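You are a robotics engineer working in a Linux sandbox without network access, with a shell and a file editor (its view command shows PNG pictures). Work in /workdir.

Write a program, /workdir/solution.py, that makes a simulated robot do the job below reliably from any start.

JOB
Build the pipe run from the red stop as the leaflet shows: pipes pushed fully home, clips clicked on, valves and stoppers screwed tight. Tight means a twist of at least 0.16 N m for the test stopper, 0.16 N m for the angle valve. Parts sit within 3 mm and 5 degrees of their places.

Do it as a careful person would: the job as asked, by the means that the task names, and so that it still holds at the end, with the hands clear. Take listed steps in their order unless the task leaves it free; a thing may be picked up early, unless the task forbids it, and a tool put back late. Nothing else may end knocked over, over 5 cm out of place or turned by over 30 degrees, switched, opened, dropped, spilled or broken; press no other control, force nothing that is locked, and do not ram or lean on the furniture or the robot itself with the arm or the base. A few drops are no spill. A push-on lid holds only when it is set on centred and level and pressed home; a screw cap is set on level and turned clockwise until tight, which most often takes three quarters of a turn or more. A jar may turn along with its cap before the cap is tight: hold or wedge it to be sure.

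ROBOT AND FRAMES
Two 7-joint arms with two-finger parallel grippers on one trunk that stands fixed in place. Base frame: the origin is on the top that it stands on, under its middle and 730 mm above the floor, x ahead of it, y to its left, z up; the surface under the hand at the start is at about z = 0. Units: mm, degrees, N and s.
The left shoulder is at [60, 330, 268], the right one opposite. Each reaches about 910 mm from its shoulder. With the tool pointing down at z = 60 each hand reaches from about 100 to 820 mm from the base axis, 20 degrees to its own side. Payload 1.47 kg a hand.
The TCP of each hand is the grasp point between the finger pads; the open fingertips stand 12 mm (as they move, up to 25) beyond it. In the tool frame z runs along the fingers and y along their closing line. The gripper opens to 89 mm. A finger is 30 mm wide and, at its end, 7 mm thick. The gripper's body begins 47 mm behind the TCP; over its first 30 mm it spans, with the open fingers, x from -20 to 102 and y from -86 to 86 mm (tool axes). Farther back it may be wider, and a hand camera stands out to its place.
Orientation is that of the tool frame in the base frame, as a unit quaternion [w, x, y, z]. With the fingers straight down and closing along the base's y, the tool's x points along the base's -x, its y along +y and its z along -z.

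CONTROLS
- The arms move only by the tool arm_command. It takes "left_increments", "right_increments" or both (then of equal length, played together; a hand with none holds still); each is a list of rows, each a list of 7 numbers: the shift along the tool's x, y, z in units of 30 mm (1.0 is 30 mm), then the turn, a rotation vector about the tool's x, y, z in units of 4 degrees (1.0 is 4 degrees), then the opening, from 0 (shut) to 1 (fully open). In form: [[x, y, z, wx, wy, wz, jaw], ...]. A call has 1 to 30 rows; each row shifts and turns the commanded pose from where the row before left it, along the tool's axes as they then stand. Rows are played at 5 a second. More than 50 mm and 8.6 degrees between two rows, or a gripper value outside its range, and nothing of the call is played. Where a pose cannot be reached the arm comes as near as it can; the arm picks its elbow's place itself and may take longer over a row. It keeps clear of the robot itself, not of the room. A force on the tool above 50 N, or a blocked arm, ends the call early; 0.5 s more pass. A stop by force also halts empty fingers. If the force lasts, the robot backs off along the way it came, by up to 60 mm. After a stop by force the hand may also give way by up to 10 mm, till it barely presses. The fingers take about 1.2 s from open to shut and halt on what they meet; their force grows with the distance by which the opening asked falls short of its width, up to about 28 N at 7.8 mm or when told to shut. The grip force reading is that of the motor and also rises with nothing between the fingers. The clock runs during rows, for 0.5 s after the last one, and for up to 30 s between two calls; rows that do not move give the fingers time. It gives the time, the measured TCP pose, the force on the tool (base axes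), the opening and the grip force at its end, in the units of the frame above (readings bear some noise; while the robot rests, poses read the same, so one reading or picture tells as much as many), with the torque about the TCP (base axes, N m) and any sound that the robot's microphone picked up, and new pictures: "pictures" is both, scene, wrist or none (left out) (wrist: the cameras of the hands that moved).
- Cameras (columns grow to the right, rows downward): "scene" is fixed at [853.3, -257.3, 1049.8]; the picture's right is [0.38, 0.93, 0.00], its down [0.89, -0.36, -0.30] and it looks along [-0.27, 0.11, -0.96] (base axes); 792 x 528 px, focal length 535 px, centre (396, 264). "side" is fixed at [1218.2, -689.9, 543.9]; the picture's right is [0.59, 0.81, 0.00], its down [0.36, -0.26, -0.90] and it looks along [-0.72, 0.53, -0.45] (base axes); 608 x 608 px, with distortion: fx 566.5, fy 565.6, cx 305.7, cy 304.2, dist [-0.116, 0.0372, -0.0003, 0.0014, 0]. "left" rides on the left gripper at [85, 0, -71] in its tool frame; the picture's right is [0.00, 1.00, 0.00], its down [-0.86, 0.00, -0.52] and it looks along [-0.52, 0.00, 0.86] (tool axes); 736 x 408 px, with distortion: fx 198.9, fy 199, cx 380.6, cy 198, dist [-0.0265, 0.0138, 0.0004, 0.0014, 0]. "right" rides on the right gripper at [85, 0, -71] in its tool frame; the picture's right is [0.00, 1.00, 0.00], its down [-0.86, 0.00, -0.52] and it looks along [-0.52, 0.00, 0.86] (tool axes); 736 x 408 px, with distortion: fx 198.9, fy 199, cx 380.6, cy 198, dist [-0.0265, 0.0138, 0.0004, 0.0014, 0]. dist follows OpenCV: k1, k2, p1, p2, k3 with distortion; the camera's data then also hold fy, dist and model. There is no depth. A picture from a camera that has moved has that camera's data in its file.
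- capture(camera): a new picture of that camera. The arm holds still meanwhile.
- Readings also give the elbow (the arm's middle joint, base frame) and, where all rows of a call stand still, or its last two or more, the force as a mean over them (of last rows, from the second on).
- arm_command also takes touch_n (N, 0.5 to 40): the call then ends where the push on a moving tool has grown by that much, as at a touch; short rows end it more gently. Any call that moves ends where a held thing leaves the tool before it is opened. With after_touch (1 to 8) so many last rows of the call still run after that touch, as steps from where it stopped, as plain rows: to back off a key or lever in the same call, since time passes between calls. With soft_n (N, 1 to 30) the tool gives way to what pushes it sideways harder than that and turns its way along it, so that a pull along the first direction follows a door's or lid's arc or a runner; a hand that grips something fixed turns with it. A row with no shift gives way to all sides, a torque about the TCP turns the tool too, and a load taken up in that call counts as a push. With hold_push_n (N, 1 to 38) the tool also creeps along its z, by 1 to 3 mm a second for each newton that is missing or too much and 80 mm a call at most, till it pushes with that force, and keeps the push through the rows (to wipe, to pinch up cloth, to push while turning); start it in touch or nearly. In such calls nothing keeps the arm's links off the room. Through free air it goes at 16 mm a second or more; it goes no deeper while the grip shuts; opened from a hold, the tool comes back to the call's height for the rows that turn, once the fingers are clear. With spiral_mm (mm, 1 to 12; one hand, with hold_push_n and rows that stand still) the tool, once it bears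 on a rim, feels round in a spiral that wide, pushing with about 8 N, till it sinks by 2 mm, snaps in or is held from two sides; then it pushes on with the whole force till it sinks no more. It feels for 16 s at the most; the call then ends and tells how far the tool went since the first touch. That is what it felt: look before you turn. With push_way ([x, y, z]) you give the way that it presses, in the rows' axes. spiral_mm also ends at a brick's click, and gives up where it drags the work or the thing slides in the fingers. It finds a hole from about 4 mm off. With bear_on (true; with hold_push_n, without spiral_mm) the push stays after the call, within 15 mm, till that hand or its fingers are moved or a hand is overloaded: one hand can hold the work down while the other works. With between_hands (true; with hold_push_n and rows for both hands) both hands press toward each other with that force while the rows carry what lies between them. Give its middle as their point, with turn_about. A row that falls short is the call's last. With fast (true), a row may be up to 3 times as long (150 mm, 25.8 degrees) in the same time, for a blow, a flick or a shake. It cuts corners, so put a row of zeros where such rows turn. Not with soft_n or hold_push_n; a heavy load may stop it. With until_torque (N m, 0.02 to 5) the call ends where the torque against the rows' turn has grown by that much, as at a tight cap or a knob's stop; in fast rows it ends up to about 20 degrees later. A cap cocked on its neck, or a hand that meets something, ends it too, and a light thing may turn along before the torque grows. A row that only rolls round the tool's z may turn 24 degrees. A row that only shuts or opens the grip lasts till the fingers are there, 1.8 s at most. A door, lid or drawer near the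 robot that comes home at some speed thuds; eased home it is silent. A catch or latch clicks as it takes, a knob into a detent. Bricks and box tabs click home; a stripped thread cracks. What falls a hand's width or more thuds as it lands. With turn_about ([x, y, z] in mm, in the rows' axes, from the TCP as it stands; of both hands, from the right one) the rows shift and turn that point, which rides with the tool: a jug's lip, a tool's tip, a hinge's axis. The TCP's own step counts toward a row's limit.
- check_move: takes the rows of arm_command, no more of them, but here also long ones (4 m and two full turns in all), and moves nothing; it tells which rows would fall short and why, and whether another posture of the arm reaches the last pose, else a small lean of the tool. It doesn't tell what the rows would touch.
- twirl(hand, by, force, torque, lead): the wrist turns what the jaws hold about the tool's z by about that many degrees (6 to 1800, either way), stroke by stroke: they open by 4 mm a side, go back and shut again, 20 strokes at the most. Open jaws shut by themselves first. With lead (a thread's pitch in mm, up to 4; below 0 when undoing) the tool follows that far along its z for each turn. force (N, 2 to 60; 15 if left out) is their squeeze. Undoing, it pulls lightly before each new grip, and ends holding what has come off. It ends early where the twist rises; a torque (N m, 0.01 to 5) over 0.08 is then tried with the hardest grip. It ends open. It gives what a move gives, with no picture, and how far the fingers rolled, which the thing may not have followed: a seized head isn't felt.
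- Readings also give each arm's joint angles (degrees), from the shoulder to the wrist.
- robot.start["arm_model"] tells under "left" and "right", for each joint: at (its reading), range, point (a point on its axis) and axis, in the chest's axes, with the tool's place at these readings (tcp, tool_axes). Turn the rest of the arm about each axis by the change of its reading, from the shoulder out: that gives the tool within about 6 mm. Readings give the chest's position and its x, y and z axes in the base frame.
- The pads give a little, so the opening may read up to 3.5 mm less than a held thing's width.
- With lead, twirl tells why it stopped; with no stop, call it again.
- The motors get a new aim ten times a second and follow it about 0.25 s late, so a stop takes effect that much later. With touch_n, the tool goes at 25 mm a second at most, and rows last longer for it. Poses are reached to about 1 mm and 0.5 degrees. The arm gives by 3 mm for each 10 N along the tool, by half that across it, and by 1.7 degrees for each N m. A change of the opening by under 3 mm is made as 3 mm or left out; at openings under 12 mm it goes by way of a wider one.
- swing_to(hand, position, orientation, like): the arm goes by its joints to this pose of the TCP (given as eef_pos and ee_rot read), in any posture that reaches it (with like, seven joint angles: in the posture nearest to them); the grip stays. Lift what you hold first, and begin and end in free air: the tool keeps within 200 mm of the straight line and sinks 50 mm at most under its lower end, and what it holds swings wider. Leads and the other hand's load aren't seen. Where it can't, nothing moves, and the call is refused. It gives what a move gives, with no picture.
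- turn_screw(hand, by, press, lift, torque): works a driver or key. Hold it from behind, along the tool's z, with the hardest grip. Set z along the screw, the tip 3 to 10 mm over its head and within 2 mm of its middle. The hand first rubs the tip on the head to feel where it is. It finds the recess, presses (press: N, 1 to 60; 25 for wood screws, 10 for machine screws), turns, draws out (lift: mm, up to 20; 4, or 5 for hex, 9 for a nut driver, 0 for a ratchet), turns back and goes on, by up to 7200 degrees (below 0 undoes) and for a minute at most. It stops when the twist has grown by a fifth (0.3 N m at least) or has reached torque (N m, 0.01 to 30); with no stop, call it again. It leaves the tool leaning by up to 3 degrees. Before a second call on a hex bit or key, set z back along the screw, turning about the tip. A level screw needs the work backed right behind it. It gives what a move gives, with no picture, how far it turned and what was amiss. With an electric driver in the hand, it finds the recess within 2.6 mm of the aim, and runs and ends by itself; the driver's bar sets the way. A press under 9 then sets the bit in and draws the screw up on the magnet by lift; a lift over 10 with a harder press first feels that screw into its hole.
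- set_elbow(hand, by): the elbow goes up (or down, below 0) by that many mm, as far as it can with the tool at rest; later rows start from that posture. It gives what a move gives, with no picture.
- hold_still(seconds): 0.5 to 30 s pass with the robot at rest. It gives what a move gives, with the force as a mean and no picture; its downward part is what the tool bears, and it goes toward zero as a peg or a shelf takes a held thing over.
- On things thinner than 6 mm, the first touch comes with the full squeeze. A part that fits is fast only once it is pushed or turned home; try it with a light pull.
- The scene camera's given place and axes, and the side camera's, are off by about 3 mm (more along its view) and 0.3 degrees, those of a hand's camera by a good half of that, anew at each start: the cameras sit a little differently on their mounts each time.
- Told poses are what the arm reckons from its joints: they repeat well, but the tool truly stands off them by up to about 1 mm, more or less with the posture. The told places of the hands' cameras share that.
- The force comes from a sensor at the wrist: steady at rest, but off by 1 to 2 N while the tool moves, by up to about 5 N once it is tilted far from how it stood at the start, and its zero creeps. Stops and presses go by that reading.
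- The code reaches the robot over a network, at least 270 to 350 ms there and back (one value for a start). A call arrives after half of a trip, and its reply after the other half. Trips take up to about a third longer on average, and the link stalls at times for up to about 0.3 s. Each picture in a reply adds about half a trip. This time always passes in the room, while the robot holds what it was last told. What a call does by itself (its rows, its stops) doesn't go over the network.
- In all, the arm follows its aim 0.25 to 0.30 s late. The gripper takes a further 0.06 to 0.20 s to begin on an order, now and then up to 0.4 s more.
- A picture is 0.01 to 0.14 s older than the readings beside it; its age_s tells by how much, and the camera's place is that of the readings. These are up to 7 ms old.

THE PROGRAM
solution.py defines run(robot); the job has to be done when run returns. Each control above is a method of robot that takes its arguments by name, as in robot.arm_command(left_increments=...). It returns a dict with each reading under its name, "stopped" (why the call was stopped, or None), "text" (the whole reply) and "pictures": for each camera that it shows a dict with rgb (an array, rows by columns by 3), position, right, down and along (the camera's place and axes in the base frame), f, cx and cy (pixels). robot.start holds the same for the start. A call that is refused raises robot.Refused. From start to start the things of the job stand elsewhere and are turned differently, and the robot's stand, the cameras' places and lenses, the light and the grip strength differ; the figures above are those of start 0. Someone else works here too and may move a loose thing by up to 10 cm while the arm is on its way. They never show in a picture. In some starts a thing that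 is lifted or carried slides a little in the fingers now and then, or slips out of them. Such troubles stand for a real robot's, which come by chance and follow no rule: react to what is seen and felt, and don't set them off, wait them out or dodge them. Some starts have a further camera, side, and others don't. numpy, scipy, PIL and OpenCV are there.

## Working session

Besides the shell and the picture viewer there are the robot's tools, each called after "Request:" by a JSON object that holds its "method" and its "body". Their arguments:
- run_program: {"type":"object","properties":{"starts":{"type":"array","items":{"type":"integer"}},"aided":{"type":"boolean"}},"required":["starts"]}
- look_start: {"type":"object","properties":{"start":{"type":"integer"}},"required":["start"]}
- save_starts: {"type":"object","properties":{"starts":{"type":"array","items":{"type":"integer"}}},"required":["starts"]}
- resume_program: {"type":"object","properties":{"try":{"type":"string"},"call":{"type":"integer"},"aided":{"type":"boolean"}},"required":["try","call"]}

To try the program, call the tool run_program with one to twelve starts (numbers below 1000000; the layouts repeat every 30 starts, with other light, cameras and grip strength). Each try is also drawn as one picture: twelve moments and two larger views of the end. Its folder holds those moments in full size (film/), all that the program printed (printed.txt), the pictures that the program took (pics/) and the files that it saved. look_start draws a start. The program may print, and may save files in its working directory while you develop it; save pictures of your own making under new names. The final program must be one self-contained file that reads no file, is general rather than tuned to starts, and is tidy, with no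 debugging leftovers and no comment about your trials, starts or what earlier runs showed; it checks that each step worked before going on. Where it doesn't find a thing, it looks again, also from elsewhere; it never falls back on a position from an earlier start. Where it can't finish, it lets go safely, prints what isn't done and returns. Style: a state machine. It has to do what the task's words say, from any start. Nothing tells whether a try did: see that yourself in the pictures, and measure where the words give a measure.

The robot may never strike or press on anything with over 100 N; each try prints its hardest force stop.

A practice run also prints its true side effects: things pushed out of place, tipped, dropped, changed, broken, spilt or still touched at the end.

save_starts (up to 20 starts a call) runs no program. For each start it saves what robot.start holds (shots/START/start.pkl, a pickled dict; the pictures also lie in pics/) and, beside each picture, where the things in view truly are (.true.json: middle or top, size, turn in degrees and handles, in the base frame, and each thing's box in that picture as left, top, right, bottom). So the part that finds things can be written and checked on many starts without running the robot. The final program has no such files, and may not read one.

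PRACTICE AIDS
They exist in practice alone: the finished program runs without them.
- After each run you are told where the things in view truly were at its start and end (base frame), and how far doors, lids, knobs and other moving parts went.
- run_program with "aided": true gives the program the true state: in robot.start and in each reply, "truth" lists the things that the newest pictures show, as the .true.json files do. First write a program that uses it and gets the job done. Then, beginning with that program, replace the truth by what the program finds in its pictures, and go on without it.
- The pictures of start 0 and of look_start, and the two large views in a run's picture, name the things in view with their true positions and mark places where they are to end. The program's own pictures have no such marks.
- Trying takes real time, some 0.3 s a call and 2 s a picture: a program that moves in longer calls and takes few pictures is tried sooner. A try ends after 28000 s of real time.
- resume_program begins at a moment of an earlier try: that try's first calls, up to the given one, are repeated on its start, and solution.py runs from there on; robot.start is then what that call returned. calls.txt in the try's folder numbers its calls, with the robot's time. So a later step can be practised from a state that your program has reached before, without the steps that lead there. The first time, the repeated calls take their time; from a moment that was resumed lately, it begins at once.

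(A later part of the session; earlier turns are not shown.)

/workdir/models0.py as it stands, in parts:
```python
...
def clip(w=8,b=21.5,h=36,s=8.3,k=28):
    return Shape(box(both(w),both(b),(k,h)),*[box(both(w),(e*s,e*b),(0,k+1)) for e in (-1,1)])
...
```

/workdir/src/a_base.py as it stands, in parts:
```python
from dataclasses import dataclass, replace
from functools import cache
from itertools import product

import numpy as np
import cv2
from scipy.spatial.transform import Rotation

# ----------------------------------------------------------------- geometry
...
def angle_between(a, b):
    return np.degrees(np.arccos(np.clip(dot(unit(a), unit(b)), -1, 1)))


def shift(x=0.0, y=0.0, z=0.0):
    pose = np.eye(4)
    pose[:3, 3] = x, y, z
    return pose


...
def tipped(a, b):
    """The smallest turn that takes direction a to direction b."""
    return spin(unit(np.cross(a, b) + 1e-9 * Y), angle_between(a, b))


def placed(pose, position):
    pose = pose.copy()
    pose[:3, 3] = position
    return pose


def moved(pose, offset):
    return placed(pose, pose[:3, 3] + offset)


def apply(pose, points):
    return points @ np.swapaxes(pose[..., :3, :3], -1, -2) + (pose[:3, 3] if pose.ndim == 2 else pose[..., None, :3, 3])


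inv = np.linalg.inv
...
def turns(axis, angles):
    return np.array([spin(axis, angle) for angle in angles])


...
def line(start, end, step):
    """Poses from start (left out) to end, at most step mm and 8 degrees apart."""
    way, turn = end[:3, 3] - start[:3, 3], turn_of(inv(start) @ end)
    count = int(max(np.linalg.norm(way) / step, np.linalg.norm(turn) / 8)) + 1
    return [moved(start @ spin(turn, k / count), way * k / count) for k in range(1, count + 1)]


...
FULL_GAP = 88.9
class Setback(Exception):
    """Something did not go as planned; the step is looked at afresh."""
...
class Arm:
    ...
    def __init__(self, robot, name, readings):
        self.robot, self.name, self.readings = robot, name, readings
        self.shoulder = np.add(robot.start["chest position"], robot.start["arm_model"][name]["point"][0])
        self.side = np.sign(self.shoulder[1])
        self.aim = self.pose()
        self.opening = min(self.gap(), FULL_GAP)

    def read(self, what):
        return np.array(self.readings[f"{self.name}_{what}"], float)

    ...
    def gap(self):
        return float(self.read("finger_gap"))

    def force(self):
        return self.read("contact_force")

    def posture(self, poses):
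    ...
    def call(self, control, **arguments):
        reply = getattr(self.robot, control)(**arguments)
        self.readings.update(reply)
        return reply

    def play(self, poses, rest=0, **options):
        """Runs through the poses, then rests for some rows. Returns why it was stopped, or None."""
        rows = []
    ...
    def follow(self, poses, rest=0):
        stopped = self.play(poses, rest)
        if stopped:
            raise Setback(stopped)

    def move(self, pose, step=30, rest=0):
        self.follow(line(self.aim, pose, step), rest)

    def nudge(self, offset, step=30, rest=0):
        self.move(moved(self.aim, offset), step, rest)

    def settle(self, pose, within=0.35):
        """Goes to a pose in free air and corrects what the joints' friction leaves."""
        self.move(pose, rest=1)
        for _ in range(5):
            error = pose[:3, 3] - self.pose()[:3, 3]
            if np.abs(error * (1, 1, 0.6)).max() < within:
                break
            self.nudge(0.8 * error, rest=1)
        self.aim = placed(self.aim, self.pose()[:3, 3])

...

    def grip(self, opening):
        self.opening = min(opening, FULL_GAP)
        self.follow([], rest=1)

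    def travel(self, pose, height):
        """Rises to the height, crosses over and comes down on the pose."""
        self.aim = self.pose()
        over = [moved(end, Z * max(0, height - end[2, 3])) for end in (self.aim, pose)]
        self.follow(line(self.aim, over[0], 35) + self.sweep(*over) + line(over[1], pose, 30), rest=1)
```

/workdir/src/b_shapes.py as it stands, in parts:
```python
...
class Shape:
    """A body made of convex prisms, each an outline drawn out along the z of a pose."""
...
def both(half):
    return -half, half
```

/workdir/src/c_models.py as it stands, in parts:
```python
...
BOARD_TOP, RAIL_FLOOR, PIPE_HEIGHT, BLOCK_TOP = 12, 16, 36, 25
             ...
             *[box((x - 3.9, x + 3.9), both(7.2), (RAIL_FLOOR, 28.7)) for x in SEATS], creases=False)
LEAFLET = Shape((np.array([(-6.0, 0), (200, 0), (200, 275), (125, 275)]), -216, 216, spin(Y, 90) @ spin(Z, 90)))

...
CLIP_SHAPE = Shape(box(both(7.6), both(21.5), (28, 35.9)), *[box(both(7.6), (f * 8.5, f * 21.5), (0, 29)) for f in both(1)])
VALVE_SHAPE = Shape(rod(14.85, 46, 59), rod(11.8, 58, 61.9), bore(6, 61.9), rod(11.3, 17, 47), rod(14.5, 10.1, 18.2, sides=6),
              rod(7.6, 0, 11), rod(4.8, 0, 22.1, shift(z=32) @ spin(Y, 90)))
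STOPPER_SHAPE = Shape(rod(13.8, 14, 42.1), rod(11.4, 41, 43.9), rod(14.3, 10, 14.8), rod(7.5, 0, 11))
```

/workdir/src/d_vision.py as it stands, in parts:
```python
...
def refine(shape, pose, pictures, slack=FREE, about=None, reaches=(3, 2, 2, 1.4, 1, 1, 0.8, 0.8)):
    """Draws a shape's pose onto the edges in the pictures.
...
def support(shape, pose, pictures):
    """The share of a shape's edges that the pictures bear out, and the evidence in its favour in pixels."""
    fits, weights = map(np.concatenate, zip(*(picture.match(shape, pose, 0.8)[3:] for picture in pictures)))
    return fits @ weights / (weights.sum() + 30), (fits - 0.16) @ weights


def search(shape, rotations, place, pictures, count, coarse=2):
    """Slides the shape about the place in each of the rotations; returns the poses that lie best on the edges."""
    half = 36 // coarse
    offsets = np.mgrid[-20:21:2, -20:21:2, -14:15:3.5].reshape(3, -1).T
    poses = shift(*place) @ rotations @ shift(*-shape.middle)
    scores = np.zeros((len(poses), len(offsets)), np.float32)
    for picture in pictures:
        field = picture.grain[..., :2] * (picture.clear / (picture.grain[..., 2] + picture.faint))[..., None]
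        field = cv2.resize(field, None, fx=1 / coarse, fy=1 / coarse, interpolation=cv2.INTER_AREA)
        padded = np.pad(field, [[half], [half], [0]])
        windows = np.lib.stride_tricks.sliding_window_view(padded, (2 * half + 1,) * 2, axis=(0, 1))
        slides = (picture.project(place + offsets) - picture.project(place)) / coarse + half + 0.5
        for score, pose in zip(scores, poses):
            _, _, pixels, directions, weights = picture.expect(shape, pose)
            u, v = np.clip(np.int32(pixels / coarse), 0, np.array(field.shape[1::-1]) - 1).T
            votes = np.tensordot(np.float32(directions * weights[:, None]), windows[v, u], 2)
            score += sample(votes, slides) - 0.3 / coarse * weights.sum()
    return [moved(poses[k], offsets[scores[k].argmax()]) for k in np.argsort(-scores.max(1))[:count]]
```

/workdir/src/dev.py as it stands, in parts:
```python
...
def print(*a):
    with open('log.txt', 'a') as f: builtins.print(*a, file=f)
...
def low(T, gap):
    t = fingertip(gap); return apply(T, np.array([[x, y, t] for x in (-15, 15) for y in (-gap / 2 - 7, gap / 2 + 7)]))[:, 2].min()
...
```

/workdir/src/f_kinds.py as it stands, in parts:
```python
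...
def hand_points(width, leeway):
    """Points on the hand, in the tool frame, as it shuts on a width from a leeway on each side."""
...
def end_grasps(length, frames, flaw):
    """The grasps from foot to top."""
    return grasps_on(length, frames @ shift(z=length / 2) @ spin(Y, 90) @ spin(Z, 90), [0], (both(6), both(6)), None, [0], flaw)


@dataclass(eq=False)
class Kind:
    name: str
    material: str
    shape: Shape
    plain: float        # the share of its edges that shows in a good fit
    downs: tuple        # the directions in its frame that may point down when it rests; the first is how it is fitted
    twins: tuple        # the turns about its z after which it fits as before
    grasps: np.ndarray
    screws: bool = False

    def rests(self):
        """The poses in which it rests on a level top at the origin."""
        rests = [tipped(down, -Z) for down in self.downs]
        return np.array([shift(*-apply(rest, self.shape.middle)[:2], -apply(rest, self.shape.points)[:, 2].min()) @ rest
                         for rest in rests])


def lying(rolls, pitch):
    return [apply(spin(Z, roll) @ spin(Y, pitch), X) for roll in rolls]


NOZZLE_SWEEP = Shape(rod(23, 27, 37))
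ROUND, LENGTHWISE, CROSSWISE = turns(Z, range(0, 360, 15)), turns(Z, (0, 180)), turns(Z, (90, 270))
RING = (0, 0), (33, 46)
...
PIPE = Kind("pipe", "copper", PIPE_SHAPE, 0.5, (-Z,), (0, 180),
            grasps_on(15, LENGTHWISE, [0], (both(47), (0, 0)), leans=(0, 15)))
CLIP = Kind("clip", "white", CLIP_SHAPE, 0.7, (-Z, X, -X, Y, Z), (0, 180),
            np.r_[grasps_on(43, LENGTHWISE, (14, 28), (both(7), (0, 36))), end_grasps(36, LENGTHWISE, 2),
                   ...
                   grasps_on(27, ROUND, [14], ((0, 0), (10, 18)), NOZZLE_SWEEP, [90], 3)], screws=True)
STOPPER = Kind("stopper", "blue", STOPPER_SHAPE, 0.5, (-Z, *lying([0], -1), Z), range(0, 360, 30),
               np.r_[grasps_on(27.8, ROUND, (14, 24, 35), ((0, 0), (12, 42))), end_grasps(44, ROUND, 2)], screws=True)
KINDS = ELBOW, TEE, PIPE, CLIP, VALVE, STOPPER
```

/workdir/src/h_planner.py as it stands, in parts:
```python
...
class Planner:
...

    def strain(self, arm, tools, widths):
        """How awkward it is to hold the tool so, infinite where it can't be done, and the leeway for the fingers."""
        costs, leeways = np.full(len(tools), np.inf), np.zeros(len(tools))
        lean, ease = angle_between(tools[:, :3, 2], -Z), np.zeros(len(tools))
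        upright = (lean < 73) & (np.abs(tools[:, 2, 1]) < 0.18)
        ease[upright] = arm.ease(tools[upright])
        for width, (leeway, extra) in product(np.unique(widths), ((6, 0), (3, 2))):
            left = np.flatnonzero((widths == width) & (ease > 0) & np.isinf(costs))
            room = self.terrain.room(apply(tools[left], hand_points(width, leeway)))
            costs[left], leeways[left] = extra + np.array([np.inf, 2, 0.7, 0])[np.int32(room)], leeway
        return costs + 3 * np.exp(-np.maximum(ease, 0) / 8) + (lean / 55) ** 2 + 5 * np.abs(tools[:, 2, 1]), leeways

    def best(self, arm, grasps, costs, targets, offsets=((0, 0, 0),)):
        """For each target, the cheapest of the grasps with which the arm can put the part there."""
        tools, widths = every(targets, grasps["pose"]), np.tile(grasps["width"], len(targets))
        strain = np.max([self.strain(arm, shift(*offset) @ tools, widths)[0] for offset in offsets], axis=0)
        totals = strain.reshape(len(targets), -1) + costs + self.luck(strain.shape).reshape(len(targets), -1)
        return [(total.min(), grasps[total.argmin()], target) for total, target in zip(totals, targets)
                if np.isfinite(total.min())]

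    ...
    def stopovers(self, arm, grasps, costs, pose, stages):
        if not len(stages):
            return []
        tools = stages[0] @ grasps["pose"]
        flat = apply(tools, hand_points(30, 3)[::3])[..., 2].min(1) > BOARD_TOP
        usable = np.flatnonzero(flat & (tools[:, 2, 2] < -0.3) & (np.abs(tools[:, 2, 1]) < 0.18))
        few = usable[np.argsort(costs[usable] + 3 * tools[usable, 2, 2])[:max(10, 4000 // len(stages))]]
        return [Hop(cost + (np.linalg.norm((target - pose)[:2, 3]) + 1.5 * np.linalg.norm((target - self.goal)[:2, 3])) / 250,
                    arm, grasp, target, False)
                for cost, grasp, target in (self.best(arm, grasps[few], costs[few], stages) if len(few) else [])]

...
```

```bash
cd /workdir && python - <<'E'
s=open('src/a_base.py').read()
s=s.replace('''from dataclasses import dataclass, replace
from functools import cache
from itertools import product

import numpy as np
import cv2
''','''from dataclasses import dataclass, replace
from enum import Enum
from functools import cache
from itertools import product

import cv2
import numpy as np
''')
s=s.replace('''        self.opening = min(self.gap(), FULL_GAP)
''','''        self.opening = min(self.gap(), FULL_GAP)
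        self.unloaded = self.read("contact_force")
        self.snaps = 0
''')
s=s.replace('''    def force(self):
        return self.read("contact_force")
''','''    def load(self):
        """The force on the tool, counted from when it last rested in free air."""
        return self.read("contact_force") - self.unloaded
''')
s=s.replace('''        self.readings.update(reply)
        return reply
''','''        self.readings.update(reply)
        self.snaps += any(said.startswith("heard") and "snap" in said for said in reply["text"].splitlines())
        trace(self, control, arguments, reply)  #DEV
        return reply
''')
a=s.index('    def settle(')
s=s[:a]+'''    def grip(self, opening):
        self.opening = min(opening, FULL_GAP)
        self.follow([], rest=1)

    def settle(self, pose):
        """Goes to a pose in free air and corrects what the joints' friction leaves."""
        self.move(pose, rest=1)
        for _ in range(4):
            error = pose[:3, 3] - self.pose()[:3, 3]
            if np.abs(error[:2]).max() < 0.35:
                break
            self.nudge(0.8 * error, rest=1)
        self.aim = placed(self.aim, self.pose()[:3, 3])
        self.unloaded = self.read("contact_force")

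    def feel(self, offset, force, step):
        """Moves by the offset or until a touch. Tells whether there was one."""
        stopped = self.play(line(self.aim, moved(self.aim, offset), step), touch_n=force)
        if stopped and "force on the tool changed" not in stopped:
            raise Setback(stopped)
        return bool(stopped)

    def lower(self, pose, beyond=0.0, force=3.5):
        """Feels its way straight down to the pose or a little beyond. Returns how far above it the tool stops."""
        for _ in range(12):
            error = pose[:3, 3] - self.pose()[:3, 3]
            far = -error[2] > 12
            drop = min(-error[2] - 7, 25) if far else beyond - error[2]
            if drop < 0.6 or self.load()[2] > force or self.feel(np.r_[0.7 * error[:2], -drop], force, 2.5 if far else 1.2):
                break
        return self.pose()[2, 3] - pose[2, 3]

    def push(self, way, distance, force):
        """Presses on along a way till the force is met, the distance is gone or something snaps. Returns how far it went."""
        start, snaps, gone = self.pose(), self.snaps, 0.0
        for _ in range(60):
            missing = force + self.load() @ way
            if missing < 0.5 or gone > distance or self.snaps > snaps:
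                break
            self.nudge(way * np.clip(missing / 3, 0.8, 2.5), rest=1)
            gone = (self.pose() - start)[:3, 3] @ way
        return gone

    def relax(self, resting=1.0):
        """Gives way to the load on the tool, all but a light downward push."""
        for _ in range(8):
            load = self.load()
            load[2] = max(load[2] - resting, min(load[2], 0))
            if np.linalg.norm(load) < 1.3:
                break
            self.nudge(0.25 * load, step=3, rest=1)
'''
open('src/a_base.py','w').write(s)

s=open('src/h_planner.py').read()
a=s.index('    def strain('); b=s.index('    def best(')
s=s[:a]+s[b:]
s=s.replace('self.strain(arm,','strain(self.terrain, arm,')
s=s.replace('''@dataclass
class Hop:''','''def strain(terrain, arm, tools, widths):
    """How awkward it is to hold the tool so, infinite where it can't be done, and the leeway for the fingers."""
    costs, leeways = np.full(len(tools), np.inf), np.full(len(tools), 3.0)
    lean, ease = angle_between(tools[:, :3, 2], -Z), np.zeros(len(tools))
    upright = (lean < 73) & (np.abs(tools[:, 2, 1]) < 0.18)
    ease[upright] = arm.ease(tools[upright])
    for width, (leeway, extra) in product(np.unique(widths), ((6, 0), (3, 2))):
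        left = np.flatnonzero((widths == width) & (ease > 0) & np.isinf(costs))
        for some in np.array_split(left, len(left) // 300 + 1):
            room = terrain.room(apply(tools[some], hand_points(width, leeway)))
            costs[some], leeways[some] = extra + np.array([np.inf, 2, 0.7, 0])[np.int32(room)], leeway
    return costs + 3 * np.exp(-np.maximum(ease, 0) / 8) + (lean / 55) ** 2 + 5 * np.abs(tools[:, 2, 1]), leeways


@dataclass
class Hop:''')
s=s.replace('''        strain = np.max([strain(self.terrain, arm, shift(*offset) @ tools, widths)[0] for offset in offsets], axis=0)
        totals = strain.reshape(len(targets), -1) + costs + self.luck(strain.shape).reshape(len(targets), -1)
''','''        worst = np.max([strain(self.terrain, arm, shift(*offset) @ tools, widths)[0] for offset in offsets], axis=0)
        totals = worst.reshape(len(targets), -1) + costs + self.luck(len(costs)) + self.luck((len(targets), 1))
''')
s=s.replace('''        flat = apply(tools, hand_points(30, 3)[::3])[..., 2].min(1) > BOARD_TOP
        usable = np.flatnonzero(flat & (tools[:, 2, 2] < -0.3) & (np.abs(tools[:, 2, 1]) < 0.18))
''','''        usable = np.flatnonzero((tools[:, 2, 2] < -0.3) & (np.abs(tools[:, 2, 1]) < 0.18))
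        usable = usable[apply(tools[usable], hand_points(30, 3)[::3])[..., 2].min(1) > BOARD_TOP]
''')
open('src/h_planner.py','w').write(s)

s=open('src/c_models.py').read()
s=s.replace('''LEAFLET = ''','''RAIL_BED = Shape(box(both(222), both(26.8), (BOARD_TOP, RAIL_FLOOR)))
LEAFLET = ''')
s=s.replace('''rod(14.5, 10.1, 18.2, sides=6),
              rod(7.6''','''rod(14.5, 10.1, 18.2, sides=6),
                    rod(7.6''')
open('src/c_models.py','w').write(s)

s=open('src/d_vision.py').read()
s=s.replace('''def search(shape''','''def locate(shape, poses, pictures, *options):
    """Refines each of the poses and returns the one that the pictures bear out best."""
    return max((refine(shape, pose, pictures, *options) for pose in poses), key=lambda pose: support(shape, pose, pictures)[1])


def search(shape''')
open('src/d_vision.py','w').write(s)

s=open('src/f_kinds.py').read()
s=s.replace('''    screws: bool = False

''','''    screws: bool = False
    axle: np.ndarray = None     # the axis about which it is round

    def squared(self, pose):
        """A measured pose without what means nothing: the roll of a round part, and the last degrees of a tilt."""
        if self.axle is not None:
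            rolls = pose @ turns(self.axle, range(0, 360, 2))
            pose = rolls[np.argmin(rolls[:, 2, :3] @ self.downs[-1])]
        for down in self.downs:
            if np.abs(down).max() == 1 and angle_between(pose[:3, :3] @ down, -Z) < 3:
                middle = shift(*apply(pose, self.shape.middle))
                return middle @ tipped(pose[:3, :3] @ down, -Z) @ inv(middle) @ pose
        return pose

''')
s=s.replace("leans=(0, 15)))\nCLIP","leans=(0, 15)), axle=X)\nCLIP")
s=s.replace("(-Z, *lying([0], -1), Z), range","(-Z, Z, *lying([0], -1)), range").replace("end_grasps(44, ROUND, 2)], screws=True)","end_grasps(44, ROUND, 2)],\n               screws=True, axle=Z)")
open('src/f_kinds.py','w').write(s)
E
cat > /tmp/s24.py <<'E'
import sys; sys.path.insert(0,'/workdir')
from dv import *
np.set_printoptions(suppress=True,linewidth=200,precision=1)
for k in KINDS:
    for r in k.rests():
        P=apply(r,k.shape.points); low=P[P[:,2]<0.6]; print(k.name,r[2,:3].round(2),'contacts',len(low),low.min(0)[:2],low.max(0)[:2])
E
python /tmp/s24.py; sed -n 1,40p /tmp/s18.py
```

```text
elbow [-0.  0.  1.] contacts 80 [-23.9 -21.7] [11.7 21.7]
elbow [-0.  -1.  -0.2] contacts 26 [-22.9 -23.5] [10.8 19.8]
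elbow [-0.   1.  -0.2] contacts 26 [-22.9 -19.8] [10.8 23.5]
elbow [ 1.  -0.  -0.1] contacts 9 [-20.5  -3.5] [-15.7   3.5]
elbow [-1.  0.  0.] contacts 48 [-14.2 -11.2] [ 8.1 11.2]
elbow [-0.  0. -1.] contacts 96 [ -7.1 -13.2] [19.4 13.2]
tee [-0.  0.  1.] contacts 80 [-17.8 -21.7] [17.8 21.7]
tee [-0.  -1.  -0.2] contacts 26 [-16.8 -23.5] [16.8 19.8]
tee [-0.   1.  -0.2] contacts 26 [-16.8 -19.8] [16.8 23.5]
tee [-1.  0.  0.] contacts 48 [-14.2 -11.2] [ 8.1 11.2]
tee [-0.  0. -1.] contacts 96 [-13.2 -13.2] [13.3 13.2]
pipe [-0.  0.  1.] contacts 145 [-47.5  -1.9] [47.5  1.9]
clip [-0.  0.  1.] contacts 60 [ -7.6 -21.5] [ 7.6 21.5]
clip [-1.  0.  0.] contacts 106 [-17.9 -21.5] [18.  21.5]
clip [1. 0. 0.] contacts 106 [-18.  -21.5] [17.9 21.5]
clip [-0. -1.  0.] contacts 50 [ -7.6 -18. ] [ 7.6 18. ]
clip [-0.  0. -1.] contacts 60 [ -7.5 -21.5] [ 7.7 21.5]
valve [-0.  0.  1.] contacts 24 [-11.1  -7.5] [3.8 7.5]
valve [ 1.  -0.   0.1] contacts 6 [12.8 -0.8] [19.9  0.8]
valve [ 0.6 -0.8  0.1] contacts 6 [  5.6 -18.1] [ 10.2 -11.8]
valve [0.6 0.8 0.1] contacts 6 [ 5.6 11.8] [10.2 18.1]
valve [-0.4 -0.9  0.1] contacts 6 [-10.1 -18.2] [ -6.6 -11.4]
valve [-0.4  0.9  0.1] contacts 6 [-10.1  11.4] [-6.6 18.2]
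stopper [-0.  0.  1.] contacts 24 [-7.4 -7.4] [7.4 7.4]
stopper [-0.  0. -1.] contacts 48 [-11.2 -11.3] [11.4 11.3]
stopper [-1.  0. -0.] contacts 41 [-12.2  -3.7] [19.9  3.7]
import sys,time; sys.path.insert(0,'/workdir')
from models0 import *
O=pickle.load(open('/tmp/fits.pkl','rb')); rng=np.random.default_rng(int(sys.argv[1])); Y0={}; res=[]
from truthlib import things
K={k.name:k for k in KINDS}
for i,o in enumerate(O):
    if i%2!=int(sys.argv[1])%2: continue
    s=int(o['run'].split('t')[-1])
    if s not in Y0: y0=[t for t in things(s) if 'rail' in t['name']][0]['centre'][1]; Y0[s]=Terrain(BOARD.at(shift(535,y0)@spin(Z,90)))
    pics=[cam(e,'told') for e in o['g']]; c=np.array(o['truth']['centre']); t0=time.time(); k=K[o['kind']]
    place=np.r_[c[:2]+rng.uniform(-12,12,2),28]
    kind,pose,plain,ev,tum=recognise([x for x in KINDS if x.material==k.material],place,pics,Y0[s])
    err=np.linalg.norm(apply(pose,kind.shape.middle)-c); tl=angle_between(pose[:3,2],Z)
    bad=kind is not k or err>2 or abs(tl-o['truth']['tilt'])>3
    res.append((k.name,plain,time.time()-t0))
    if bad or tum: print('BAD' if bad else 'ok ',i,s,k.name,o['truth']['tilt'],kind.name,'err %.1f tilt %.0f plain %.2f ev %.0f %.1fs'%(err,tl,plain,ev,time.time()-t0),tum)
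for n in K:
    A=np.array([r[1:] for r in res if r[0]==n])
    if len(A): print(n,len(A),np.round(np.percentile(A[:,0],(0,50,100)),2),'t %.1f'%np.median(A[:,1]))
```

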